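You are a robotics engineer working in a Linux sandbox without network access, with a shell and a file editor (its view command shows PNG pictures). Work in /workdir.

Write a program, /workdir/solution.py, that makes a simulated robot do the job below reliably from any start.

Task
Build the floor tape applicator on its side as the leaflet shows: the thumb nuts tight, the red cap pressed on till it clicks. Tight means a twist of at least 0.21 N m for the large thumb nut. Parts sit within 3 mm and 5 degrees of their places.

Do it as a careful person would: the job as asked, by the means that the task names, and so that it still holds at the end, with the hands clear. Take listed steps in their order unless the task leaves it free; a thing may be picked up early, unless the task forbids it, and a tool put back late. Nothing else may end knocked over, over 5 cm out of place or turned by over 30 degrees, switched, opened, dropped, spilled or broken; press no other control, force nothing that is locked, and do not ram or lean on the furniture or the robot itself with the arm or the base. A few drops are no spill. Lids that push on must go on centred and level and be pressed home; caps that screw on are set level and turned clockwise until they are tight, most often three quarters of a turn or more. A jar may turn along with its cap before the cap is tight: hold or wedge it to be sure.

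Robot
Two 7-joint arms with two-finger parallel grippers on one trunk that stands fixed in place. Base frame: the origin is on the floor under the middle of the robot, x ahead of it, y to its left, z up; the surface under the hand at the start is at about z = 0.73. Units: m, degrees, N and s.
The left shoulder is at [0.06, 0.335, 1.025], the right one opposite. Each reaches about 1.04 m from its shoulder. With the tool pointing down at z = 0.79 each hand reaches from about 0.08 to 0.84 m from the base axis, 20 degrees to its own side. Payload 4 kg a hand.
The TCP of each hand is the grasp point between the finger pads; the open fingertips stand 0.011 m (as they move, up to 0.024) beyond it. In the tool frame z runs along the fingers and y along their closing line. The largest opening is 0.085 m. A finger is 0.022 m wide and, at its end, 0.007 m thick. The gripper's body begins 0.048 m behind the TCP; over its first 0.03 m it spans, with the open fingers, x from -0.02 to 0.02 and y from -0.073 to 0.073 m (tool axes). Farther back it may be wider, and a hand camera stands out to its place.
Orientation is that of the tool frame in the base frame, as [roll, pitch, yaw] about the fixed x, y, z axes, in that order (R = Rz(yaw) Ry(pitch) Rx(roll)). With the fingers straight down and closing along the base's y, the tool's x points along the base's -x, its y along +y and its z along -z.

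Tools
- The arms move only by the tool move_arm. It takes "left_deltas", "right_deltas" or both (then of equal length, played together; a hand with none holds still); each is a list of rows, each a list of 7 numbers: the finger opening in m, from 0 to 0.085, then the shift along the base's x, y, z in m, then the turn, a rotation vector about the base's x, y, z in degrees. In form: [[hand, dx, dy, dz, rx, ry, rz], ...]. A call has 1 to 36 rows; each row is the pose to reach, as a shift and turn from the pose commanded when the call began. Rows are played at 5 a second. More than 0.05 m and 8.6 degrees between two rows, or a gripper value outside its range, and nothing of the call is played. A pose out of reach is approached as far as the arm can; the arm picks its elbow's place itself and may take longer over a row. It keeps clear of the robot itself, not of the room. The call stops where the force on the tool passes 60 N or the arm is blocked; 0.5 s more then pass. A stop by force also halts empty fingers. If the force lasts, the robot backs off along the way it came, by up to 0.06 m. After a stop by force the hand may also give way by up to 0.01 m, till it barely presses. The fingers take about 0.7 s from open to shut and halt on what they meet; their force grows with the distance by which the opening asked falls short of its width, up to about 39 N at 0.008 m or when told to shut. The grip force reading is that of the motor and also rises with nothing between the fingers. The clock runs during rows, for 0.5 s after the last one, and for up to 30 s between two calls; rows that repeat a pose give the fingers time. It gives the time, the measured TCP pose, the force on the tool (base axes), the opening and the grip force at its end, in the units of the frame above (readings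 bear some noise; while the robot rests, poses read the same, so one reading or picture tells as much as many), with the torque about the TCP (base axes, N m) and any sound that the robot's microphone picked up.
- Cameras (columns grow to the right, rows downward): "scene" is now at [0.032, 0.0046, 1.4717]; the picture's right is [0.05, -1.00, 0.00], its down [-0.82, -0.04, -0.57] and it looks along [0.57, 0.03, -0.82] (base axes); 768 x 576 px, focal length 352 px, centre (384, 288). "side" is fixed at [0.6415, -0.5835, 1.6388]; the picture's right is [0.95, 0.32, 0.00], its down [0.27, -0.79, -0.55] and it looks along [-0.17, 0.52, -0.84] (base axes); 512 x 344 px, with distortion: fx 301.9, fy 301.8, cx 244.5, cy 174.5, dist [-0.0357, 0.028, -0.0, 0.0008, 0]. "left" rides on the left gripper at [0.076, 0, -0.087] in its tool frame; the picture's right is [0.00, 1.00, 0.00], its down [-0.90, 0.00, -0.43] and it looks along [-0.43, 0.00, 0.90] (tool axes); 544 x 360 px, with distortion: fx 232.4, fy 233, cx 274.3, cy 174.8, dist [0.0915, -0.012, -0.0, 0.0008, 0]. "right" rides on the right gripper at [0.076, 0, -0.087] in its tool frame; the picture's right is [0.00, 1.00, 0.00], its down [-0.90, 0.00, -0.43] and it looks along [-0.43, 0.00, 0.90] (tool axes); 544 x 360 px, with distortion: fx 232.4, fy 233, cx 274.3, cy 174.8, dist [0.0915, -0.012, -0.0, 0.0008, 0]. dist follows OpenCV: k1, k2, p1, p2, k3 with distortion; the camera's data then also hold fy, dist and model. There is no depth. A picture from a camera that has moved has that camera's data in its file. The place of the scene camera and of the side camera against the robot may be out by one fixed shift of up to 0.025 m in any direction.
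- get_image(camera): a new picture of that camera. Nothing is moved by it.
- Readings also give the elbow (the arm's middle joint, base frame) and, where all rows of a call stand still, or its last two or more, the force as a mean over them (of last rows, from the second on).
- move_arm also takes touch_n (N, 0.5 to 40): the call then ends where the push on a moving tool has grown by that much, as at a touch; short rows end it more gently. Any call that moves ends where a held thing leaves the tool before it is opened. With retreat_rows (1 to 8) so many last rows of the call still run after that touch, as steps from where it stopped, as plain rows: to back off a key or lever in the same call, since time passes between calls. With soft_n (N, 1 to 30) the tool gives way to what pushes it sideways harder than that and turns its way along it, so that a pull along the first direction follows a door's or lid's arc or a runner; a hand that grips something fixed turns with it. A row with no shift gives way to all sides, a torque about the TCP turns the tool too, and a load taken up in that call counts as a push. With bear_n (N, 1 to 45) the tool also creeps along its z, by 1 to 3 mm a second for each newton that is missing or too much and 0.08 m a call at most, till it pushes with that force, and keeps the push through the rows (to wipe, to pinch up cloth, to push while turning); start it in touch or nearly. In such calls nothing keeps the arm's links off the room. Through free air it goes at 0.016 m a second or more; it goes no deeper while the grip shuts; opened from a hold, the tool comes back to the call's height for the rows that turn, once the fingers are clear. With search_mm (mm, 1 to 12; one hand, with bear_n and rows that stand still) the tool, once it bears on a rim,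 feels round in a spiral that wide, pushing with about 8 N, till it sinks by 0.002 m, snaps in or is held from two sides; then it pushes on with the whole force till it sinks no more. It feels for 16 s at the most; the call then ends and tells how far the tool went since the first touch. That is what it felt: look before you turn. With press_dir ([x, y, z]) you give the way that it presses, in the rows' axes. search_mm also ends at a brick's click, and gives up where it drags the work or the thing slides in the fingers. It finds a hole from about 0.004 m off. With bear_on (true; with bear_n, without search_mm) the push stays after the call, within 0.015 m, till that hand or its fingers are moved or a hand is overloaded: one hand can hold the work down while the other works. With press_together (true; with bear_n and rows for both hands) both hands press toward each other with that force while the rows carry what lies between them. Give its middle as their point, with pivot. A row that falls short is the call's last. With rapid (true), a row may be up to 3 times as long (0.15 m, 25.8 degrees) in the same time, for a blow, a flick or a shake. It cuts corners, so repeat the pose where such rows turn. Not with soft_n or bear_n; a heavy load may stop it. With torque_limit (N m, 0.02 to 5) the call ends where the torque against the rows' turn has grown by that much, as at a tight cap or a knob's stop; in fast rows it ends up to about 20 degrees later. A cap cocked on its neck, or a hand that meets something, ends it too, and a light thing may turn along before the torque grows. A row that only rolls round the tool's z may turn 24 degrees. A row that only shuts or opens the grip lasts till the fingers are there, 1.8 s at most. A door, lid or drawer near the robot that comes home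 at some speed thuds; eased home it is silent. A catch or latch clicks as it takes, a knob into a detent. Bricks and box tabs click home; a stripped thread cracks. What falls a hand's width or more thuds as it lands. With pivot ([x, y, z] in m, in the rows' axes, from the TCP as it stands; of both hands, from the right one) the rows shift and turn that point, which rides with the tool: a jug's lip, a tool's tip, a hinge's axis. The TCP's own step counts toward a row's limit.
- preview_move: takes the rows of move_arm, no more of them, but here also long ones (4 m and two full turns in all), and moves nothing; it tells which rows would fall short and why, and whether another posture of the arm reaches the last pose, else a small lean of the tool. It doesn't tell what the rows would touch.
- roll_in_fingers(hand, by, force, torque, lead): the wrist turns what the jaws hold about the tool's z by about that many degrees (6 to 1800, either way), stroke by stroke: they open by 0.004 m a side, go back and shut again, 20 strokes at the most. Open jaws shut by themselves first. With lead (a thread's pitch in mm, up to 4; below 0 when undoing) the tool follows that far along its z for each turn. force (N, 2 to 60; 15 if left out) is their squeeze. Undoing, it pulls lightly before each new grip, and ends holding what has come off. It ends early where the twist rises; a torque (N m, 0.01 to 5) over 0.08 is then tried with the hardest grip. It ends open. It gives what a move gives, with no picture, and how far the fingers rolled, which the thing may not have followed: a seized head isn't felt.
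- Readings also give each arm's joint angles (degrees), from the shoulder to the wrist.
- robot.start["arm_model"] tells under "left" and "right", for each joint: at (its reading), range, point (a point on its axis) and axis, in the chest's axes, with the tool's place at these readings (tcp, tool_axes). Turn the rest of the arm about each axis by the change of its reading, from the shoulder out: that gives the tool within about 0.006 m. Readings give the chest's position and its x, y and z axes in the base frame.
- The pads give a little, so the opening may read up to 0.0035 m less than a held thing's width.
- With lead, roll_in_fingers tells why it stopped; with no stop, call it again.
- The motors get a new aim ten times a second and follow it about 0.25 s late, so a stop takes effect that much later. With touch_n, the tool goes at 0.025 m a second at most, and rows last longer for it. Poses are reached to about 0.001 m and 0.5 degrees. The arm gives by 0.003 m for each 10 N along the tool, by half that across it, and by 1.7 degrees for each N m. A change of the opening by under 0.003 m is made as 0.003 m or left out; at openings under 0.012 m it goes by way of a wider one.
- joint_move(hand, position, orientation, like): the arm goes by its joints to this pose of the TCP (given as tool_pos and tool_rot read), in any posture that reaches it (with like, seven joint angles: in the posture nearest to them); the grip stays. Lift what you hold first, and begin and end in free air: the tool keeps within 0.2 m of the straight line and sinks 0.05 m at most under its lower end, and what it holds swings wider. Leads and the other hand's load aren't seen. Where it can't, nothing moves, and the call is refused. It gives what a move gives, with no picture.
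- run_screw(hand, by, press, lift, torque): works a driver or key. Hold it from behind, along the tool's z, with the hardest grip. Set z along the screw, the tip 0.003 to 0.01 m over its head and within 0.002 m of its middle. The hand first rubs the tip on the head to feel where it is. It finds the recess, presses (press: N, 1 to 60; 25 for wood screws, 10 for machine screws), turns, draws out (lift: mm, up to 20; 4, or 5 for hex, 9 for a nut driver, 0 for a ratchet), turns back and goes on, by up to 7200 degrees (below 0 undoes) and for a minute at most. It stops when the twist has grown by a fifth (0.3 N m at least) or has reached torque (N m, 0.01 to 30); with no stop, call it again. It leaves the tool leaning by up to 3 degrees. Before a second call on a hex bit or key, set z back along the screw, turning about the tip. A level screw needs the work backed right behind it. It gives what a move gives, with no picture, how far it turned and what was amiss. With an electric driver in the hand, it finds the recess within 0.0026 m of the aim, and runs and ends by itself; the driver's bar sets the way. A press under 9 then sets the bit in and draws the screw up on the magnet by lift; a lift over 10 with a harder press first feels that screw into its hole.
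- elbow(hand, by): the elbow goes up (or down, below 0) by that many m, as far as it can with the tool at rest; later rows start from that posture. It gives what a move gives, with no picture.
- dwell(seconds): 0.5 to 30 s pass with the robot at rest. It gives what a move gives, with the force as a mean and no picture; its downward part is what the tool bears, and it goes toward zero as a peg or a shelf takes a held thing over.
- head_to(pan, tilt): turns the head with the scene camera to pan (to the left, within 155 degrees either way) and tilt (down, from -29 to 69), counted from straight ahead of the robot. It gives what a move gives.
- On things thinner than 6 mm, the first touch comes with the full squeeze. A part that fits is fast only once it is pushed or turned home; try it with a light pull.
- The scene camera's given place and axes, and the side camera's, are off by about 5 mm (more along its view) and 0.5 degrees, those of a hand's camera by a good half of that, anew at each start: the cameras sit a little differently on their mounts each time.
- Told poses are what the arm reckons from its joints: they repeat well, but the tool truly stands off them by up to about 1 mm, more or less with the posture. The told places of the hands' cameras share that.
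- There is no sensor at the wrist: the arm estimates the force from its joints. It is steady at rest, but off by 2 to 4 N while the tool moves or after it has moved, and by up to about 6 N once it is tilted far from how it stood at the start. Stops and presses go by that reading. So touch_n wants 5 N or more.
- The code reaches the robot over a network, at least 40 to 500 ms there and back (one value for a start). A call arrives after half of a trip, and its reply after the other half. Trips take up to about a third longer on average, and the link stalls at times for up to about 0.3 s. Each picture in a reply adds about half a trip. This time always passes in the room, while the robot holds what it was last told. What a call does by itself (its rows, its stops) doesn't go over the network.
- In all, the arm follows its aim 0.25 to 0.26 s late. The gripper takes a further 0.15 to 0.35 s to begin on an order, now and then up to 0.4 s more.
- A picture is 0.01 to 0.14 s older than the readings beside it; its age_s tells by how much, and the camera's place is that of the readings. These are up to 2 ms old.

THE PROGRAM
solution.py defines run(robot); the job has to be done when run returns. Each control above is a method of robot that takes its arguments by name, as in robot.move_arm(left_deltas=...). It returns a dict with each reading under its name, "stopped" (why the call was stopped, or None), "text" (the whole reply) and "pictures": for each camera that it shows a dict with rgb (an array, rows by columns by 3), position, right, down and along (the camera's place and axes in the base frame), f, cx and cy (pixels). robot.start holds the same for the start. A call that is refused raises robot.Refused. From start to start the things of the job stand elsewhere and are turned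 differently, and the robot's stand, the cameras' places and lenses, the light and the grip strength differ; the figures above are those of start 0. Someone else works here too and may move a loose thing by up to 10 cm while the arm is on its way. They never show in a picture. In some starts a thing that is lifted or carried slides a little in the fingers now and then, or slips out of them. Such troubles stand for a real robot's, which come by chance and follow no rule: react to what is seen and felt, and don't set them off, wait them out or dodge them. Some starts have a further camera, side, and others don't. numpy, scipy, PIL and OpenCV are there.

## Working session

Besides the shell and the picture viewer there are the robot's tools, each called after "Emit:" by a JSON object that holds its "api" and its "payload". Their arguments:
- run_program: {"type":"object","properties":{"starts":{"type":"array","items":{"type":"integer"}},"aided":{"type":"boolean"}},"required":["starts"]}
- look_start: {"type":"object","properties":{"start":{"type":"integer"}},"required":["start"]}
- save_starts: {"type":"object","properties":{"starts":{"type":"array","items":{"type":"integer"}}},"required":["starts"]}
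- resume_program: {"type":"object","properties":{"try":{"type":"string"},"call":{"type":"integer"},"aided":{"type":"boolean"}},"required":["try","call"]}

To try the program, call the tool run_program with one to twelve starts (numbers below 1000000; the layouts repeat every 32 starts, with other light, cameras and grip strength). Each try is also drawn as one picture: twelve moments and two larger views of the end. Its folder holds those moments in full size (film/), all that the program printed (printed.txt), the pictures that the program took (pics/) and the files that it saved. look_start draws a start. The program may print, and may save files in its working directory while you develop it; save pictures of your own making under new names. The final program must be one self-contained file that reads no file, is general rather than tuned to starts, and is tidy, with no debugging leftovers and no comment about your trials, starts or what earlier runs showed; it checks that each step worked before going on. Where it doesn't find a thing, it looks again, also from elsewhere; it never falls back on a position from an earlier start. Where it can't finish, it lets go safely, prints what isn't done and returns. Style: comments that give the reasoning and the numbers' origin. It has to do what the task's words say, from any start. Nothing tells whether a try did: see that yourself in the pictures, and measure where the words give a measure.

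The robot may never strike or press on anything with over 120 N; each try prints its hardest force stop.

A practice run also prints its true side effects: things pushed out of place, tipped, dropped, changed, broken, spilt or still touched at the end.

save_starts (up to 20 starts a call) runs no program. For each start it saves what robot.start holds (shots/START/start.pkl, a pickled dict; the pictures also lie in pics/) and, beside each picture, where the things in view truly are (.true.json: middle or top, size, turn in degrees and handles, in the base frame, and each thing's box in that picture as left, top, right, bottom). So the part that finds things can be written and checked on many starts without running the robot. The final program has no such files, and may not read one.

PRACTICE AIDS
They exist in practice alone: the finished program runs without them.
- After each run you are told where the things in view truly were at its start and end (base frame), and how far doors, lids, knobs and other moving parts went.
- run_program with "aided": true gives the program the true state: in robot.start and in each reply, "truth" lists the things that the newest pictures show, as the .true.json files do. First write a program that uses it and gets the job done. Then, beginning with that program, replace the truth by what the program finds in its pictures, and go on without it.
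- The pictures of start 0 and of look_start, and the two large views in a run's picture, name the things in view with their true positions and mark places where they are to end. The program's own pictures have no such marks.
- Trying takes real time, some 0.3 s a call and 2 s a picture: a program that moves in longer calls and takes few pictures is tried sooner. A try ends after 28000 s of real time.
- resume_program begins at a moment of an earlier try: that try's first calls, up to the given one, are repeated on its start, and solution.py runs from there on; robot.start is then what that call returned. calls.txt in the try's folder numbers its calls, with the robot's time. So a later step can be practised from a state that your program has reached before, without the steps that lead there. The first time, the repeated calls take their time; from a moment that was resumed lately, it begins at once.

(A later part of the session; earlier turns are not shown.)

```bash
cd /workdir && cat src/c_arm.py src/d_view.py
```

```text
# ----------------------------------------------------------------------------------------------------------------------
# The arms
# ----------------------------------------------------------------------------------------------------------------------

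FULL_OPEN = 0.085
UPPER_ARM, FOREARM, HAND = 0.4208, 0.3143, 0.3095  # shoulder to elbow to wrist to TCP, from the robot's arm model


def fingertip(opening):
    """How far the fingertips stand beyond the TCP: the fingers swing on 57 mm links, from 11 mm open to 24 mm shut."""
    return np.sqrt(0.05715 ** 2 - (opening / 2 - 0.0055) ** 2) - 0.0326


def gripper_boxes(opening):
    """The hand as boxes (lowest and highest corner) in tool axes, with y mirrored onto its positive side."""
    g, t = opening / 2 / MM, fingertip(opening) / MM
    return MM * np.array([
        [[-11, g, t - 37], [11, g + 7, t]],                    # pad
        [[-11, g, t - 42], [11, g + 13, t - 6]],               # finger
        [[-19.5, g, t - 45], [19.5, g + 23, t - 40]],          # knuckle
        [[-19.5, g, t - 56], [19.5, g + 31, t - 45]],
        [[-19.5, g * 0.6, t - 66], [19.5, min(g + 40, 73), t - 56]],
        [[-20, 0, -100], [20, 73, -48]],                       # palm and links
        [[-40, 0, -350], [40, 42, -95]],                       # body and wrist
        [[40, 0, -118], [100, 20, -82]],                       # camera
        [[38, 0, -175], [78, 46, -118]]])                      # its housing


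def clearance(points, p, R, opening):
    """The least distance between the hand and the points; below zero where one lies inside it."""
    q = (points - p) @ R
    q[:, 1] = abs(q[:, 1])
    boxes = gripper_boxes(opening)
    out = np.maximum(boxes[:, :1] - q, q - boxes[:, 1:])
    return (length(np.maximum(out, 0)) + np.minimum(out.max(-1), 0)).min(initial=1.0)


def yaw_and_lean(R):
    lean = swing(UP, -R[:, 2])
    return heading((turn(-lean) @ R @ DOWN)[:, 0]), lean


def tool_axes(yaw, pitch=0.0):
    """Fingers down at this yaw, then pitched about their closing line; a positive pitch lowers the camera."""
    return spin(yaw) @ DOWN @ turn([0, -pitch, 0])


class Arm:
    """One arm. p, R and opening are what it was last told; yaw counts on through whole turns like the last joint."""

    def __init__(self, robot, name):
        self.robot, self.name, self.side = robot, name, 1 if name == "left" else -1
        self.shoulder = np.array([0.06, 0.33 * self.side, 1.025])
        self.camera = Camera()
        self.reply, self.opening, self.yaw = robot.start, FULL_OPEN, 0.0
        self.assume(*self.measured())
        self.parked = False
        self.missed = []  # poses that it fell short of
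        self.clicks = 0  # how many of its calls a click was heard in

    def read(self, key):
        return np.array(self.reply[f"{self.name}_{key}"])

    def measured(self):
        return self.read("tool_pos"), Rotation.from_euler("xyz", self.read("tool_rot"), degrees=True).as_matrix()

    def assume(self, p, R):
        self.p, self.R = p, R
        self.yaw += (yaw_and_lean(R)[0] - self.yaw + 180) % 360 - 180

    def joints(self, p, R):
        """The joint angles for a pose with the elbow on top, and the distance from shoulder to wrist."""
        wrist = p - HAND * R[:, 2] - self.shoulder
        d = length(wrist)
        elbow = np.arccos(np.clip((d * d - UPPER_ARM ** 2 - FOREARM ** 2) / (2 * UPPER_ARM * FOREARM), -1, 1))
        lift = np.arccos(wrist[2] / d) - np.arctan2(FOREARM * np.sin(elbow), UPPER_ARM + FOREARM * np.cos(elbow))
        lift, elbow = np.degrees([lift, elbow])
        rest = (spin(heading(wrist)) @ turn([0, lift + elbow, 0])).T @ R @ np.diag([-1.0, -1.0, 1.0])
        q5, q6, q7 = heading(rest[:, 2]), angle_between(rest[:, 2], UP), heading(rest[2] * [-1, 1, 1])
        return np.array([-self.side * heading(wrist), lift, 0, elbow, self.side * q5, q6, self.side * q7]), d

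    def strain(self, p, R):
        """0 for an easy pose, 1 at the edge of what the arm does well: the stretched arm spans 0.735 m, the elbow
        stops at 145 degrees, the wrist at 117 and the last joint at 175."""
        q, d = self.joints(p, R)
        return max(0.0, (d - 0.67) / 0.05, (q[3] - 125) / 12, (q[5] - 95) / 15, (25 - q[5]) / 15,
                   (abs(q[4]) - 80) / 30, (abs(q[6]) - 115) / 35)

    def within_reach(self, p, R):
        """The pose, drawn toward the shoulder as far as the arm's length asks."""
        while self.joints(p, R)[1] > 0.70:
            p = p + 0.005 * unit(at_height(self.shoulder - p, 0))
        return p, R

    def middle_yaw(self, p):
        """The yaw at which the last joint is in the middle of its range: the camera faces away from the shoulder."""
        return heading(p - self.shoulder) + 180

    def call(self, tool, **arguments):
        try:
            self.reply = getattr(self.robot, tool)(**arguments)
        except self.robot.Refused as refusal:
            raise Trouble(f"{tool} was refused: {refusal}") from None
        self.clicks += any(word in line for line in self.reply["text"].splitlines() if line.startswith("heard")
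                           for word in ("click", "snap"))
        return self.reply["stopped"]

    def send(self, poses, pressing=False, **guards):
        """Plays (p, R) rows. Returns whether a touch or twist that the guards ask for ended them."""
        rows = [[float(x) for x in (self.opening, *(p - self.p), *turn_vector(R @ self.R.T))] for p, R in poses]
        stopped = self.call("move_arm", **{self.name + "_deltas": rows}, **guards)
        self.parked = False
        p, R = self.measured()
        # Readings scatter by 0.3 mm and 0.15 degrees, so the told pose is kept as long as they agree with it.
        off, askew = length(p - poses[-1][0]), length(turn_vector(R @ poses[-1][1].T))
        for pose in poses if not stopped else ():
            self.assume(*pose)
        if stopped or off > 0.0013 or askew > 0.9 or pressing or "bear_n" in guards:
            self.assume(p, R)
        if stopped:
            self.yaw = self.unwound(p, R)
        if stopped and (not guards or "left the tool" in stopped):
            raise Trouble(f"the {self.name} arm was stopped: {stopped}")
        if not stopped and not guards and not pressing and (off > 0.006 or askew > 3):
            self.missed.append(poses[-1])
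            raise Trouble(f"the {self.name} arm fell short by {off / MM:.0f} mm and {askew:.0f} degrees")
        return bool(stopped)

    def bear(self, poses, force, **more):
        """Plays rows while pushing straight down with this force. Returns the lowest place of the TCP.

        The arm yields by 0.75 mm for each newton, so its told pose ends far under the true one. It is drawn up till
        the hand follows, and the two agree again.
        """
        self.send(poses, bear_n=force, press_dir=[0, 0, -1], **more)
        low, rise = self.p, 0.0006 * max(self.read("wrist_force")[2], 4)
        for _ in range(8):
            self.send([(self.p + share * rise * UP, self.R) for share in (0.5, 1)], pressing=True)
            if self.p[2] > low[2] + 0.0012:
                break
            rise = 0.0025
        return low

    def unwound(self, p, R):
        """The yaw of a pose, counted within the last joint's range."""
        middle = self.middle_yaw(p)
        return middle + (yaw_and_lean(R)[0] - middle + 180) % 360 - 180

    def way(self, p, R, step=0.045):
        """Rows along the straight way to a pose, with a gentle start and end."""
        yaw, lean, lean0 = self.unwound(p, R), yaw_and_lean(R)[1], yaw_and_lean(self.R)[1]
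        rows = max(length(p - self.p) / step, (abs(yaw - self.yaw) + length(lean - lean0)) / 7.6)
        count = int(np.ceil(rows)) + (2 if rows > 1 and step > 0.005 else 0)
        k = np.arange(max(count, 1))
        share = np.cumsum(np.minimum(np.minimum(k + 1, len(k) - k) / 3, 1) if step > 0.005 else np.ones(len(k)))
        return [(self.p + s * (p - self.p), turn(lean0 + s * (lean - lean0)) @ tool_axes(self.yaw + s * (yaw - self.yaw)))
                for s in share / share[-1]]

    def go(self, p, R=None, opening=None, step=0.045, **guards):
        """Goes straight to a pose. Returns whether a guard ended the move."""
        self.opening = self.opening if opening is None else opening
        turning = R is not None and length(turn_vector(R @ self.R.T)) > 20
        rows = self.way(np.array(p, float), self.R if R is None else R, step)
        # The elbow sinks sideways as the hand turns, and a wall may stand beside it: long turns go in pieces.
        for piece in np.array_split(np.arange(len(rows)), -(-len(rows) // (15 if turning else 36))):
            if self.send([rows[i] for i in piece], **guards):
                return True
            if turning:
                self.raise_elbow()
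        return False

    def raise_elbow(self):
        swivel = self.read("joint angles")[2]
        if abs(swivel) > 45 or (swivel < -28 and self.side * self.read("elbow")[1] > 0.40):
            self.call("elbow", hand=self.name, by=0.3)
            self.assume(*self.measured())

    def grip(self, opening):
        """Opens or shuts the fingers and returns their gap."""
        self.opening = opening
        self.send([(self.p, self.R)] * 2)
        return float(self.read("finger_gap"))

    def look(self):
        picture = self.robot.get_image(camera=self.name)["pictures"][self.name]
        return View(picture, self.camera, (self.p, self.R, float(self.read("finger_gap"))))

    def rest_pose(self):
        """Drawn back in front of its own shoulder, clear of the other arm's work and of the head camera's view."""
        return np.array([0.30, 0.38 * self.side, 1.0]), tool_axes(90 * self.side)

    def unfold(self):
        """Goes to rest by the joints, into the posture with the elbow on top, whichever posture the arm is in."""
        p, R = self.rest_pose()
        for goal in (p, p + [0.1, -0.08 * self.side, 0.05], at_height(self.p, 1.05)):
            try:
                self.call("joint_move", hand=self.name, position=goal.tolist(), like=self.joints(goal, R)[0].tolist(),
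                          orientation=Rotation.from_matrix(R).as_euler("xyz", degrees=True).tolist())
            except Trouble:
                continue
            self.assume(*self.measured())
            self.yaw = self.unwound(self.p, self.R)
            if abs(self.read("joint angles") - self.joints(self.p, self.R)[0]).max() < 30:
                break
        self.go(p, R)
        self.parked = True


# ----------------------------------------------------------------------------------------------------------------------
# Pictures
# ----------------------------------------------------------------------------------------------------------------------

# Means and spreads of (log brightness, log red/green, log blue/green) less the mat's, from close-ups in varied light.
# Counted from the mat, they hold whatever the camera's exposure and colour cast.
COLOURS = {"mat": [(-0.1, 0, 0), (0.25, 0.02, 0.018)], "wood": [(0.2, 0.26, -0.32), (0.4, 0.04, 0.07)],
           "orange": [(0, 0.68, -0.45), (0.5, 0.13, 0.22)], "red": [(-0.7, 1.2, -0.12), (0.6, 0.2, 0.13)],
           "yellow": [(0.1, 0.26, -1.0), (0.5, 0.07, 0.2)], "green": [(-0.6, -0.55, -0.45), (0.5, 0.13, 0.12)],
           "blue": [(-0.3, -0.35, 0.62), (0.6, 0.15, 0.15)], "white": [(0.7, 0.07, 0.01), (0.15, 0.03, 0.03)],
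           "steel": [(0.4, 0.09, 0), (0.25, 0.035, 0.04)], "dark": [(-0.7, 0.07, 0.035), (0.5, 0.03, 0.035)],
           "brass": [(-0.3, 0.28, -0.7), (0.5, 0.1, 0.25)], "hole": [(-1.5, 0, 0), (0.25, 9, 9)]}


class Camera:
    """What is learnt about a camera: its mount's error (shift and turn in its own axes) and the mat's colour in it."""

    def __init__(self):
        self.mount, self.mat = np.zeros(6), None


class View:
    def __init__(self, picture, camera, hand=None):
        self.rgb, self.camera = np.asarray(picture["rgb"], np.float32), camera
        self.told_p = np.array(picture["position"], float)
        self.told_R = Rotation.from_matrix(np.column_stack([picture[k] for k in ("right", "down", "along")])).as_matrix()
        self.focal = np.array([picture["f"], picture.get("fy", picture["f"])])
        self.centre = np.array([picture["cx"], picture["cy"]], float)
        self.dist = np.array(picture.get("dist", np.zeros(5)), float)
        self.remount()
        log = np.log(cv2.GaussianBlur(self.rgb, (0, 0), 0.6) + 4)
        self.tint, self.colours = log @ np.float32([[1 / 3, 1, 0], [1 / 3, -1, -1], [1 / 3, 0, 1]]), {}
        # Where the picture shows the room, and not its own border or the hand that carries the camera.
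        self.free = np.zeros(self.rgb.shape[:2], np.uint8)
        self.free[3:-3, 3:-3] = 1
        if hand:
            p, R, gap = hand
            for low, high in gripper_boxes(gap)[:6]:
                corners = grid(*np.linspace(low - MM, high + MM, 4).T).reshape(-1, 3)
                for mirror in ([1, 1, 1], [1, -1, 1]):
                    self.blank(self.free, p + (corners * mirror) @ R.T)

    def remount(self):
        self.p = self.told_p + self.told_R @ self.camera.mount[:3]
        self.R = self.told_R @ Rotation.from_rotvec(self.camera.mount[3:]).as_matrix()

    def project(self, points):
        q = (points - self.p) @ self.R
        x, y = np.moveaxis(q[..., :2] / np.maximum(q[..., 2:], 1e-3), -1, 0)
        k1, k2, p1, p2, k3 = self.dist
        r2 = np.minimum(x * x + y * y, 3.0)  # beyond the picture's corners the polynomial would fold back
        k = 1 + r2 * (k1 + r2 * (k2 + r2 * k3))
        x, y = np.clip(x, -9, 9), np.clip(y, -9, 9)
        return self.centre + self.focal * np.stack([x * k + 2 * p1 * x * y + p2 * (r2 + 2 * x * x),
                                                    y * k + 2 * p2 * x * y + p1 * (r2 + 2 * y * y)], -1)

    def blank(self, image, points):
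        """Clears the image within the convex outline of the points."""
        cv2.fillConvexPoly(image, cv2.convexHull(np.round(self.project(points)).astype(np.int32)), 0)

    def pixel_size(self, point):
        return max((point - self.p) @ self.R[:, 2], 0.02) / self.focal[0]

    def colour(self, name):
        """From 0 to 1 for each pixel: how much more it looks like this colour than like the mat, the table, the frames
        or none of them."""
        if self.camera.mat is None:
            # Till the mat is known only the frames can be told: their red is twice their green, the table's 1.3 times.
            return ramp(self.tint[..., 1], 0.35, 0.55).astype(np.float32)
        if name not in self.colours:
            tint = np.maximum(self.tint - self.camera.mat, np.float32([-1.5, -9, -1.2]))  # in deep shade the grain rules
            far = {key: length((tint - np.float32(COLOURS[key][0])) / np.float32(COLOURS[key][1]))
                   for key in {name, "mat", "wood", "orange"}}
            own = far.pop(name)
            self.colours[name] = ramp(np.minimum(np.min(list(far.values()), 0), 3.5) - own, -0.5, 1).astype(np.float32)
            if name == "dark":  # black sides take on the tint of what is near them
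                self.colours[name] = np.maximum(self.colours[name], self.colour("hole"))
        return self.colours[name]

    def unexplained(self, bodies, sought=None):
        """The free part of the picture without what these bodies cover.

        A part that is sought may lie on them. Then only what stands above its middle, or looks like it, is left out.
        """
        mask = self.free.copy()
        alike = set(sought.shape.colours) if sought else set()
        alike |= {"steel", "white"} if alike & {"steel", "white"} else set()
        for body in bodies:
            size = body.shape.reach / self.pixel_size(body.middle)
            if length(self.project(body.middle) - self.centre) > self.centre[0] * 1.3 + size:
                continue
            for colour, hull in zip(body.shape.colours, body.shape.hulls):
                level = sought.middle[2] if sought and colour not in alike - {None} else 0.0
                points = body.point(hull)
                if points[:, 2].max() > level:
                    self.blank(mask, np.maximum(points, [-np.inf, -np.inf, level]))
        return mask


def sample(image, uv, how=cv2.INTER_LINEAR):
    """The image's values at an array of pixel places; 0 outside it."""
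    flat = uv.reshape(-1, 2).astype(np.float32)
    padded = np.vstack([flat, np.zeros((-len(flat) % 512 + 512, 2), np.float32)]).reshape(-1, 512, 2)
    return cv2.remap(image, padded, None, how).reshape(-1, *image.shape[2:])[:len(flat)].reshape(
        uv.shape[:-1] + image.shape[2:])


def match_edges(view, body, reach, others=()):
    """Looks for the strongest edge within so many pixels across each edge of the body that the view should show.

    Returns a row for each point that was looked for: the point, the pixel found for it (or NaN) and the edge's normal.
    """
    rows = body.edges(view.p)
    rows = rows[rows[:, 9] > (reach + 1.5) * view.pixel_size(body.middle)]  # a crease too near the outline would take it
    plate = body.shape in (BASE, FRAME)
    if plate:
        # A plate's upper outline is sharp, while shadow blurs its foot.
        rows = rows[np.isinf(rows[:, 9]) & ((rows[:, :3] - body.middle) @ body.axis > 0.49 * body.shape.height)]
    for other in others:
        # Others are taken a little thicker, to keep off their edges, but not so that they hide what lies on them.
        ahead = rows[:, :3] + 0.004 * unit(view.p - rows[:, :3])
        rows = rows[~other.hides(ahead, view.p, 1.2 * MM)]
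    uv = view.project(rows[:, :3])
    normal = unit(view.project(rows[:, :3] + 1e-4 * rows[:, 3:6]) - uv)[:, ::-1] * [1, -1]
    normal *= np.sign(((view.project(rows[:, :3] + 1e-4 * rows[:, 6:9]) - uv) * normal).sum(1))[:, None]
    shown = sample(view.free, uv[:, None] + np.array([-1.5, 1.5])[:, None] * normal[:, None], cv2.INTER_NEAREST).all(1)
    rows, uv, normal = rows[shown], uv[shown], normal[shown]
    if not len(rows):
        return np.zeros((0, 7))
    steps = np.arange(-reach - 2.5, reach + 2.6, 0.25)
    across = uv[:, None] + steps[:, None] * normal[:, None]
    slope = 4 * ndimage.gaussian_filter1d(sample(view.rgb, across, cv2.INTER_CUBIC), 2.5, axis=1, order=1)  # grey levels a pixel
    strength = slope @ [-1, 0.5, 0.5] / 2.5 if plate else length(slope)  # outward from a plate the red falls
    # Shadows make strong edges too. A true outline has the solid's colour inside it only, a true crease the lit face.
    credit = np.ones(strength.shape)
    for i, s in enumerate(body.shape.solids if not plate else ()):
        if s.colour:
            own = sample(view.colour(s.colour), across[rows[:, 10] == i])
            credit[rows[:, 10] == i] = 0.3 + np.maximum(np.roll(own, 6, 1) - np.roll(own, -6, 1), 0)
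    crease = np.isfinite(rows[:, 9]) & (np.cross(rows[:, 6:9], rows[:, 3:6])[:, 2] ** 2 > 0.5)
    credit[crease] = 0.3 + (slope[crease].sum(2) < 0)
    peaks = (strength >= np.roll(strength, 1, 1)) & (strength >= np.roll(strength, -1, 1))
    best = 10 + (peaks * strength * credit)[:, 10:-10].argmax(1)
    before, peak, after = (strength[np.arange(len(best)), best + i] for i in (-1, 0, 1))
    found = (peak > 4) & (peak >= before) & (peak >= after)  # the grain makes slopes of 1 to 3
    offset = steps[best] + 0.125 * (before - after) / np.minimum(before - 2 * peak + after, -1e-6)
    return np.column_stack([rows[:, :3], uv + np.where(found, offset, np.nan)[:, None] * normal, normal])


def edge_errors(views, bodies, reach, others=()):
    """Matches the edges of bodies that move as one. Returns a function that gives the errors in pixels for any place of
    the first body, and the number of points looked for."""
    matches = [np.vstack([match_edges(view, body, reach, [o for o in (*bodies, *others) if o is not body])
                          for body in bodies]) for view in views]
    wanted = sum(map(len, matches))
    matches = [rows[np.isfinite(rows[:, 3])] for rows in matches]

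    def errors(moved):
        return np.concatenate([((view.project(moved.point(bodies[0].local(rows[:, :3]))) - rows[:, 3:5]) * rows[:, 5:]).sum(1)
                               for view, rows in zip(views, matches)])

    return errors, wanted


def fit(views, body, slack, reaches=(4, 2.5, 1.5), others=(), axes=EYE, about=None, riders=()):
    """Moves a body, with the riders that are given in its own axes, until their edges lie on those in the views.

    slack: how far it may be expected to shift along (mm) and turn about (degrees) the given axes; 0 holds it fixed.
    Returns the body and the share of the edge points that lie within 0.7 px of an edge in the picture.
    """
    slack = np.array(slack, float)
    loose = slack > 0
    prior = 1 / slack[loose] ** 2

    def place(x):
        change = np.zeros(6)
        change[loose] = x
        return body.moved(axes @ change[:3] * MM, turn(axes @ change[3:]), about)

    x = np.zeros(loose.sum())
    for reach in reaches:
        errors_at, wanted = edge_errors(views, [place(x), *map(place(x).carry, riders)], reach, others)
        for _ in range(3):
            # Gauss-Newton steps with Cauchy weights, so that stray edges count little.
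            errors = errors_at(place(x))
            slopes = np.column_stack([(errors_at(place(x + d)) - errors) / 0.05 for d in 0.05 * np.eye(len(x))])
            weights = 1 / (1 + (errors / (0.3 * reach)) ** 2)
            x = x - np.linalg.solve(slopes.T @ (weights[:, None] * slopes) + np.diag(prior),
                                    slopes.T @ (weights * errors) + prior * x)
    return place(x), (abs(errors) < 0.7).sum() / max(wanted, 20)


def overhead(views, colour, cells, others=(), sought=None):
    """A colour's mean over the views at a grid of points, nearer views counting more; 0 where none sees the point."""
    total, weight = 0.0, 0.01
    for view in views:
        uv = view.project(cells)
        seen = sample(view.unexplained(others, sought), uv, cv2.INTER_NEAREST) / length(cells - view.p) ** 3
        total, weight = total + seen * sample(view.colour(colour), uv), weight + seen
    return (total / weight).astype(np.float32)


CELL = 0.002


def cells_round(p, reach):
    """A level grid round a point, reaching so far along x and y."""
    return grid(*(np.arange(c - r, c + r, CELL) for c, r in zip(p, np.broadcast_to(reach, 2))), [p[2]])[:, :, 0]


def match_plan(image, cells, model, colour, yaws, count=1):
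    """Slides and turns a body, as it looks from above in this colour, over an overhead image of that colour.

    Returns the best places as (body, score): the image's mean where the body has the colour less its mean round that.
    """
    points = model.point(model.shape.skin[:, :3])[model.lit(colour)] - model.middle
    half = int(model.shape.reach / CELL) + 6
    best, best_yaw = np.full(image.shape, -1.0), np.zeros(image.shape)
    for yaw in yaws:
        plan = np.zeros((2 * half + 1,) * 2, bool)
        plan[tuple(np.round(half + (points @ spin(yaw).T)[:, :2] / CELL).astype(int).T)] = True
        plan = ndimage.binary_closing(plan, np.ones((3, 3)), 1 + (model.shape.reach > 0.03))
        band = ndimage.binary_dilation(plan, iterations=4) & ~plan
        score = cv2.filter2D(image, -1, plan / plan.sum() - band / band.sum(), borderType=cv2.BORDER_CONSTANT)
        best_yaw[score > best] = yaw
        best = np.maximum(best, score)
    best[best < ndimage.maximum_filter(best, 9)] = 0
    return [(model.moved(at_height(cells.reshape(-1, 3)[i] - model.middle, 0), spin(best_yaw.flat[i])), best.flat[i])
            for i in np.argsort(-best, None)[:count]]


def calibrate(camera, views, base):
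    """Fits the camera's mount and the base frame's place together to the frame's outline in all the views."""
    def place(x):
        camera.mount = np.append(x[4:7] * MM, np.radians(x[7:]))
        for view in views:
            view.remount()
        return base.moved(x[:3] * MM, spin(x[3]))

    x = np.zeros(10)
    for reach in (12, 8, 5, 3, 2, 2):
        errors_at, wanted = edge_errors(views, [place(x)], reach)
        result = least_squares(lambda x: np.append(errors_at(place(x)), x / 50), x, loss="soft_l1", f_scale=0.4)
        x = result.x
    return place(x), (abs(result.fun) < 0.7).sum() / max(wanted, 100)


def likeness(views, masks, body, shifts=np.zeros((1, 3))):
    """For each shift of the body, how well the views' colours agree with it, from 0 to 1: the share of its skin that
    shows its colour, less the share of a band round its outline that does so too."""
    skin = body.shape.skin[::1 + len(body.shape.skin) // 500]
    points, normals = body.point(skin[:, :3]), skin[:, 3:6] @ body.R.T
    colours = body.shape.colours[skin[:, 6].astype(int)]
    # Steel and white plastic show their colour only where they face the lamps; elsewhere they take the mat's.
    telling = colours.astype(bool) & (~np.isin(colours, ("steel", "white")) | (normals[:, 2] > 0.6))
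    sums = {"band": np.zeros((2, len(shifts)))}

    def add(key, view, mask, points, weights, image):
        uv = view.project(points + shifts[:, None])
        weights = weights * sample(mask, uv, cv2.INTER_NEAREST) / (view.pixel_size(body.middle) / MM) ** 2
        sums[key] = sums.get(key, 0) + np.array([(weights * sample(image, uv)).sum(1), weights.sum(1)])

    for view, mask in zip(views, masks):
        facing = (unit(view.p - points) * normals).sum(1)
        shown = telling & (facing > 0.3) & ~body.hides(points, view.p)
        for colour in set(colours[shown]):
            pick = shown & (colours == colour)
            add(colour, view, mask, points[pick], facing[pick], view.colour(colour))
        edges = body.edges(view.p)[::2]
        sight = unit(edges[:, :3] - view.p)
        outward = unit(edges[:, 6:9] - sight * (edges[:, 6:9] * sight).sum(1, keepdims=True))
        band = edges[:, :3] + (2 * view.pixel_size(body.middle) + 1.5 * MM) * outward
        add("band", view, mask, band[~body.hides(band + 0.3 * unit(band - view.p), view.p, MM)], 1.0,
            view.colour(body.shape.solids[0].colour))
    band = sums.pop("band")
    # The root lets a small telling patch, such as a bore, count beside a large one; the 0.3 asks for some evidence.
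    weights = [np.sqrt(seen) for _, seen in sums.values()]
    shares = [good / (seen + 1e-9) for good, seen in sums.values()]
    return sum(w * s for w, s in zip(weights, shares)) / (sum(weights) + 0.3) - band[0] / (band[1] + 1)


def right_way_up(cap, views):
    """The cap, turned over if its hole shows at the other end. The hole is at most half as bright as the ring round
    it, while the dome is brightest in its middle."""
    circle, wrong = outline(CAP.solids[0], 0.01, 0.004)[1], 0.0
    for view in views:
        facing = cap.axis @ unit(view.p - cap.middle)
        end = (facing > 0) * CAP.height * UP
        inner, outer = (view.project(cap.point(end + r * circle)) for r in (0.0025, 0.007))
        if abs(facing) > 0.25 and sample(view.free, outer, cv2.INTER_NEAREST).all():
            darker = (sample(view.tint, outer) - sample(view.tint, inner))[:, 0].mean()
            wrong += facing * np.clip(darker - 0.2, -0.2, 0.2) / view.pixel_size(cap.middle) ** 2
    return cap.moved(0, turn(180 * cap.R[:, 0])) if wrong > 0 else cap
```

```bash
cd /workdir && cat src/f_plan.py
```

```text
# ----------------------------------------------------------------------------------------------------------------------
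# Choosing a grip
# ----------------------------------------------------------------------------------------------------------------------

# In mm and the part's axes: the point midway between the pads, how far the fingertips reach past it, the width there,
# the heights between which the pads find hold, the height that the fingers must keep above, the hand's yaw, the play
# between each open finger and the part (four times what the pictures may err by) and what it costs to choose this grip.
Grip = namedtuple("Grip", "point depth width low high ledge yaw play cost", defaults=(-999, 0, 6, 0))
GRIPS = {
    DISC: [Grip((0, 0, 13), 7, 21, 4, 20, 5.5)],
    GUIDE: [Grip((0, 0, 61), 12, 22, 0, 74), Grip((0, 0, 37), 12, 22, 0, 74, cost=2)],
    WHEEL: [Grip((0, 0, 8), 6, 58, 3, 13)],
    TAPE: [Grip((0, 46, 45), 4.5, 19.7, 0, 50)],  # by its wall, as the roll is wider than the hand opens
    SPACER: [Grip((0, 0, 31), 10, 18, 0, 42), Grip((0, 0, 38), 6, 18, 0, 42, cost=2)],
    HUB: [Grip((0, 0, 42), 6, 22.6, 34, 49, 35.5)],
    PRESSURE: [Grip((0, 0, 52), 11, 50, 11, 63)],
    HANDLE: [Grip((x, 0, 61), 12, 28, 0, 74, yaw=yaw, cost=cost)  # best as near its weight as the flats allow
             for x, cost in ((25, 0), (5, 2)) for yaw in (0, 180)],
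    # Between the rollers and between the sticks that it lies on; failing that, on the other two bars.
    FRAME: [Grip((u, v, 4), 8, 28.4, 0, 8, yaw=yaw + back, cost=cost) for back in (0, 180) for u, v, yaw, cost in
            ((62, -1.4, -1.3, 0), (50, 97.1, -2.7, 0), (-5, 50, 95.7, 3), (137.5, 45.5, -49.4, 3))],
    WASHER: [Grip((0, 0, 1), 4, 21.5, 0, 2)],
    NUT: [Grip((0, 0, 8), 6, 29, 2, 14)],
    CAP: [Grip((0, 0, 8), 6, 20, 0, 13.7)]}
MAKESHIFTS = ((0, 6, 0), (3, 6, 1.5), (0, 3, 1.5), (4, 3, 2.5), (8, 3, 3.5))  # where room is short: less depth, play, cost
PITCHES = (0, -12, 12, -24, 24, -36, -48, -60, 36, 125, -140)  # the last two turn over a part that stands on its head
OVER_ALL = 0.135  # above the mat: clear of the longest stud with a nut on its end
# part: as the bench knows it; body: the same, turned to suit the hand; held: the part in tool axes.
Plan = namedtuple("Plan", "cost arm grip pitch part body held goal")


def hand_for(body, held):
    """The hand's pose that brings the held part to where the body is."""
    R = body.R @ held.R.T
    return body.p - R @ held.p, R


def in_hand(body, p, R):
    return Body(body.shape, (body.p - p) @ R, R.T @ body.R)


def from_hand(held, p, R):
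    return Body(held.shape, p + R @ held.p, R @ held.R)


def hand_corners(p, R, opening):
    corners = np.vstack([grid(*box.T).reshape(-1, 3) for box in gripper_boxes(opening)])
    return p + np.vstack([corners, corners * [1, -1, 1]]) @ R.T


def lookalikes(body, flips=True):
    """The body in all turns that make no difference to it, beginning with its y level."""
    if body.shape in (HANDLE, FRAME):
        return [body]
    level = heading(np.cross(UP, body.axis) @ body.R) - 90
    ways = [EYE, turn([0, 180, 0])][:1 + (flips and body.shape in ALIKE_BOTH_WAYS_UP)]
    bodies = [body.moved(0, body.R @ spin(level) @ way @ spin(yaw) @ body.R.T) for way in ways for yaw in range(0, 360, 15)]
    return [body for body in bodies if len(ways) == 1 or body.axis[2] > -0.5]


def points_near(bodies, p, reach=0.3):
    points = np.vstack([np.zeros((0, 3))] + [body.surface() for body in bodies])
    return points[length((points - p)[:, :2]) < reach]


def along_pads(R):
    """The way up that keeps a part between the pads, as long as it takes to rise by 1."""
    way = UP - R[2, 1] * R[:, 1]
    return way / way[2]


class Planner:
    """Rates poses of the hand. Costs are about 1 for a thing worth avoiding and infinite for what can't be done."""

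    def __init__(self, bench):
        self.bench = bench

    def floor_gap(self, p, R, width):
        corners = hand_corners(p, R, width)
        return (corners[:, 2] - self.bench.floor(corners, 0.003)).min()

    def ease(self, arm, p, R):
        """The cost of a pose to the arm. The hand keeps off the wall, the trunk and the other hand's resting place."""
        strain, wrist = arm.strain(p, R), p - HAND * R[:, 2]
        other = arm.rest_pose()[0] * [1, -1, 1]
        if (strain > 1 or self.bench.off_wall(np.array([p, wrist])).min() < WALL_ROOM - 0.02 or length(wrist[:2]) < 0.17
                or min(length((p - other)[:2]), length((wrist - other)[:2])) < 0.25):
            return np.inf
        # A pose within 80 mm and 22 degrees of one that the arm fell short of is better left alone.
        missed = sum(length((p - q)[:2]) < 0.08 and (R * axes).sum() > 2.85 for q, axes in arm.missed)
        return 2 * strain ** 2 + 0.5 * strain + 3 * missed

    @staticmethod
    def room(points, p, R, opening):
        """The cost of what stands near the hand on its way down."""
        points = points[length(nearest_on(points, p, p - HAND * R[:, 2]) - points) < 0.13]
        gap = 1.0
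        for height in (0, 0.015, 0.035, 0.06, 0.085):
            points = points[points[:, 2] > p[2] + height - 0.045]
            gap = min(gap, clearance(points, p + height * along_pads(R), R, opening))
            if gap < 0.0015:
                return np.inf
        return 2 * ramp(gap, 0.014, 0.0015) ** 2

    def lies_flat(self, part):
        """Whether this is a washer on the floor or on the rig, where the fingertips can't reach past it."""
        return part.shape is WASHER and abs(part.axis[2]) > 0.97 and (
            part.middle[2] - self.bench.floor(part.middle) < 0.005 or self.bench.sunk(part, -0.004 * UP) > 0.2)

    def hold(self, part, grip, pitch, flat=False):
        """The part in tool axes for this grip, with the hand raised off the floor, and the cost of a shallow hold."""
        width, R = grip.width * MM, part.R @ tool_axes(grip.yaw, pitch)
        p = part.point(np.array(grip.point) * MM) - (fingertip(width) - grip.depth * MM) * R[:, 2]
        if flat:
            # The pads' ends are too blunt for a flat washer. Their corners take it, with the hand pitched by half a
            # right angle and the corners under its middle.
            corner = R @ [-0.011 * np.sign(R[2, 0]), 0, fingertip(width)]
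            return in_hand(part, part.middle - MM * UP - corner, R), 0 if 0.62 < abs(R[2, 0]) < 0.8 else np.inf
        p = p + max(0, grip.ledge * MM - part.local(hand_corners(p, R, width))[:, 2].min()) * part.axis
        p = p + max(0, 0.0015 - self.floor_gap(p, R, width)) * along_pads(R)
        line = (part.point(np.linspace((*grip.point[:2], grip.low), (*grip.point[:2], grip.high), 40) * MM) - p) @ R
        height = grip.high - grip.low
        touching = height * ((abs(line[:, 0]) < 0.009) & (abs(line[:, 2] - fingertip(width) + 0.0185) < 0.0185)).mean()
        return in_hand(part, p, R), np.inf if touching < min(4, 0.6 * height) else 2 * ramp(touching, min(height, 11), 0)

    def taking(self, arm, part, grip, pitch, points, refused, limit):
        """The cheapest way to take the part at this pitch: (cost, the part as turned for it, the part in tool axes)."""
        best, flat = (limit, None, None), self.lies_flat(part)
        points = points[points[:, 2] > part.middle[2] + 0.002] if flat else points
        for body in lookalikes(part):
            R = body.R @ tool_axes(grip.yaw, pitch)
            if R[2, 2] > -0.3 or abs(R[2, 1]) > 0.65:
                continue
            held, cost = self.hold(body, grip, pitch, flat)
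            p = hand_for(body, held)[0]
            cost += 3 * abs(R[2, 1]) + abs(arm.unwound(p, R) - arm.yaw) / 1000
            cost += sum(1.5 * ramp(abs(R[:, 1] @ axes[:, 1]), 0.7, 0.95)
                        for place, axes in refused if length(place - p) < 0.02)
            cost += self.ease(arm, p, R) if cost < best[0] else 0
            if cost < best[0]:
                cost += self.room(points, p, R, (grip.width + 2 * grip.play) * MM)
                best = min(best, (cost, body, held), key=lambda way: way[0])
        return best

    def release_height(self, goal, held, width):
        """How far above the goal the hand has to let go: the stud must keep off the palm, the fingertips off what lies
        under the part."""
        stack = [body for body in self.bench.rig() if self.under(body, goal)]
        points, (p, R), height = points_near(stack, goal.p, 0.12), hand_for(goal, held), 0.0
        while height < 0.06:
            gap = min(self.floor_gap(p + height * UP, R, width), *(clearance(points, p + height * UP, R, opening)
                                                                   for opening in (width, width + 0.008)))
            if gap > 0.0008:
                break
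            height += 0.0015 - gap
        return height

    @staticmethod
    def under(body, goal):
        return body.shape in (BASE, FRAME) or length((body.middle - goal.p)[:2]) < 0.003

    def placing(self, arm, held, width, goals, part=None):
        """The cheapest of the goals for a part that is held so: (cost, goal). Goals come with costs of their own."""
        best = (np.inf, None)
        for own, place in goals:
            points = points_near([body for body in self.bench.bodies(but=part) if not self.under(body, place)], place.p)
            inward = unit(at_height(self.bench.base.middle - place.p, 0))
            for goal in lookalikes(place, flips=False):
                p, R = hand_for(goal, held)
                # With the camera toward the rig's middle, the picture shows most of it.
                cost = own + 0.15 * (1 - R[:, 0] @ inward) + abs(arm.unwound(p, R) - arm.yaw) / 1000
                stud = goal.p[2] - self.bench.mat_z > 0.011 and abs(goal.axis[2]) > 0.99
                cost += max(self.ease(arm, p, R), self.ease(arm, p + stud * (self.bench.mat_z + OVER_ALL - goal.p[2]) * UP, R))
                if cost < best[0] and R[2, 2] < -0.3 and abs(R[2, 1]) < 0.3:
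                    drop = self.release_height(goal, held, width)
                    cost += self.room(points, p + drop * UP, R, width + 0.008)
                    # A flat part may slide down a long stud, while the cap is to be set on its short one.
                    most = 0.012 if not stud else {DISC: 0.042, WHEEL: 0.042, CAP: 0.003, NUT: 0.004}.get(goal.shape, 0.012)
                    best = min(best, (np.inf if drop > most else cost + drop / 0.08, goal), key=lambda way: way[0])
        return best

    def plan(self, arms, parts, goals, refused, limit=np.inf):
        """The cheapest way for one of the arms to bring one of the parts to one of the goals."""
        best = Plan(limit, *[None] * 7)
        points = {part: points_near(self.bench.bodies(but=part), part.middle) for part in parts}
        for (less, play, extra), pitch, part, arm in product(MAKESHIFTS, PITCHES, parts, arms):
            for grip in GRIPS[part.shape] if part.shape is not TAPE or not pitch else ():
                grip = grip._replace(depth=grip.depth - less, play=play)
                cost = extra + grip.cost + min(abs(pitch), 180 - abs(pitch)) / 40
                cost += 0.2 * arm.parked + 0.3 * length(part.middle - arm.shoulder)
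                if cost > best.cost:
                    continue
                take, body, held = self.taking(arm, part, grip, pitch, points[part], refused, best.cost - cost)
                if body:
                    place, goal = self.placing(arm, held, grip.width * MM, goals, part)
                    if cost + take + place < best.cost:
                        best = Plan(cost + take + place, arm, grip, pitch, part, body, held, goal)
        return best if best.arm else None

    def pushing(self, arms, part):
        """For a part that can't be gripped: the best push with shut fingers toward more room, as (arm, start, end, R)."""
        bench, own = self.bench, part.surface()
        points = points_near(bench.bodies(but=part), part.middle)
        plan, low, top = cKDTree(points[points[:, 2] > own[:, 2].min() + 0.004, :2]), own[:, 2].min(), own[:, 2].max()
        shifts = [far * spin(angle)[:, 0] for angle in range(0, 360, 20) for far in (0.015, 0.03, 0.05)]
        shifts = [shift for shift in shifts if bench.within_work(part.middle + 2 * shift)
                  and max(bench.sunk(part, share * shift) for share in (0.3, 0.6, 1)) < bench.sunk(part) + 0.02]
        best = (np.inf, None)
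        for cost, i in sorted((6 * ramp(plan.query((part.middle + shift)[:2])[0] - part.shape.reach, 0.04, -0.02)
                               + 10 * length(shift), i) for i, shift in enumerate(shifts)):
            for z, pitch, yaw in product((low + 0.002, (low + top) / 2, top - 0.004), (0, -25, 25), range(0, 360, 30)):
                R, own_cost = tool_axes(yaw, pitch), cost + abs(pitch) / 40 + (z - low) / (top - low)
                start = at_height(part.middle, z - hand_corners(0, R, 0)[:, 2].min()) - at_height(fingertip(0) * R[:, 2], 0)
                ease, arm = min(((self.ease(arm, start, R), arm) for arm in arms), key=lambda pair: pair[0])
                if own_cost + ease < best[0] and z > low:
                    while clearance(own, start, R, 0) < 0.002:
                        start = start - 0.002 * unit(shifts[i])
                    own_cost += ease + max(self.room(points, start + share * shifts[i], R, 0) for share in (0, 0.5, 1))
                    best = min(best, (own_cost, (arm, start, start + shifts[i], R)), key=lambda way: way[0])
        return best[1]

    def spare_places(self, shape, part=None):
        """Goals on bare mat near the rig, where a part can be stood up or left for the other hand. A part on its head
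        has to go by way of its side."""
        bench = self.bench
        cells, bare = (array[::8, ::8] for array in bench.bare)
        points = points_near(bench.bodies(but=part), bench.base.middle, 0.6)[::4, :2]
        free = np.minimum(bare + 0.015, cKDTree(points).query(cells[..., :2])[0]) - shape.reach
        cost = np.where(free > 0.02, 2 * ramp(free, 0.07, 0.02) + 3 * length((cells - bench.base.middle)[..., :2]), np.inf)
        goals = []
        for _ in range(3):
            spot = cells.reshape(-1, 3)[cost.argmin()]
            if np.isfinite(cost.min()):
                ways = [(0, spin(yaw)) for yaw in range(0, 360, 360 if shape not in (HANDLE, FRAME) else 45)]
                if part is not None and part.axis[2] < -0.5 and shape not in ALIKE_BOTH_WAYS_UP:
                    ways += [(1, spin(yaw) @ turn([0, 90, 0])) for yaw in range(0, 360, 45)]
                goals += [(own, bench.settled(Body(shape, spot - R @ shape.middle, R))) for own, R in ways]
            cost[length(cells - spot) < 0.1] = np.inf
        return goals
```

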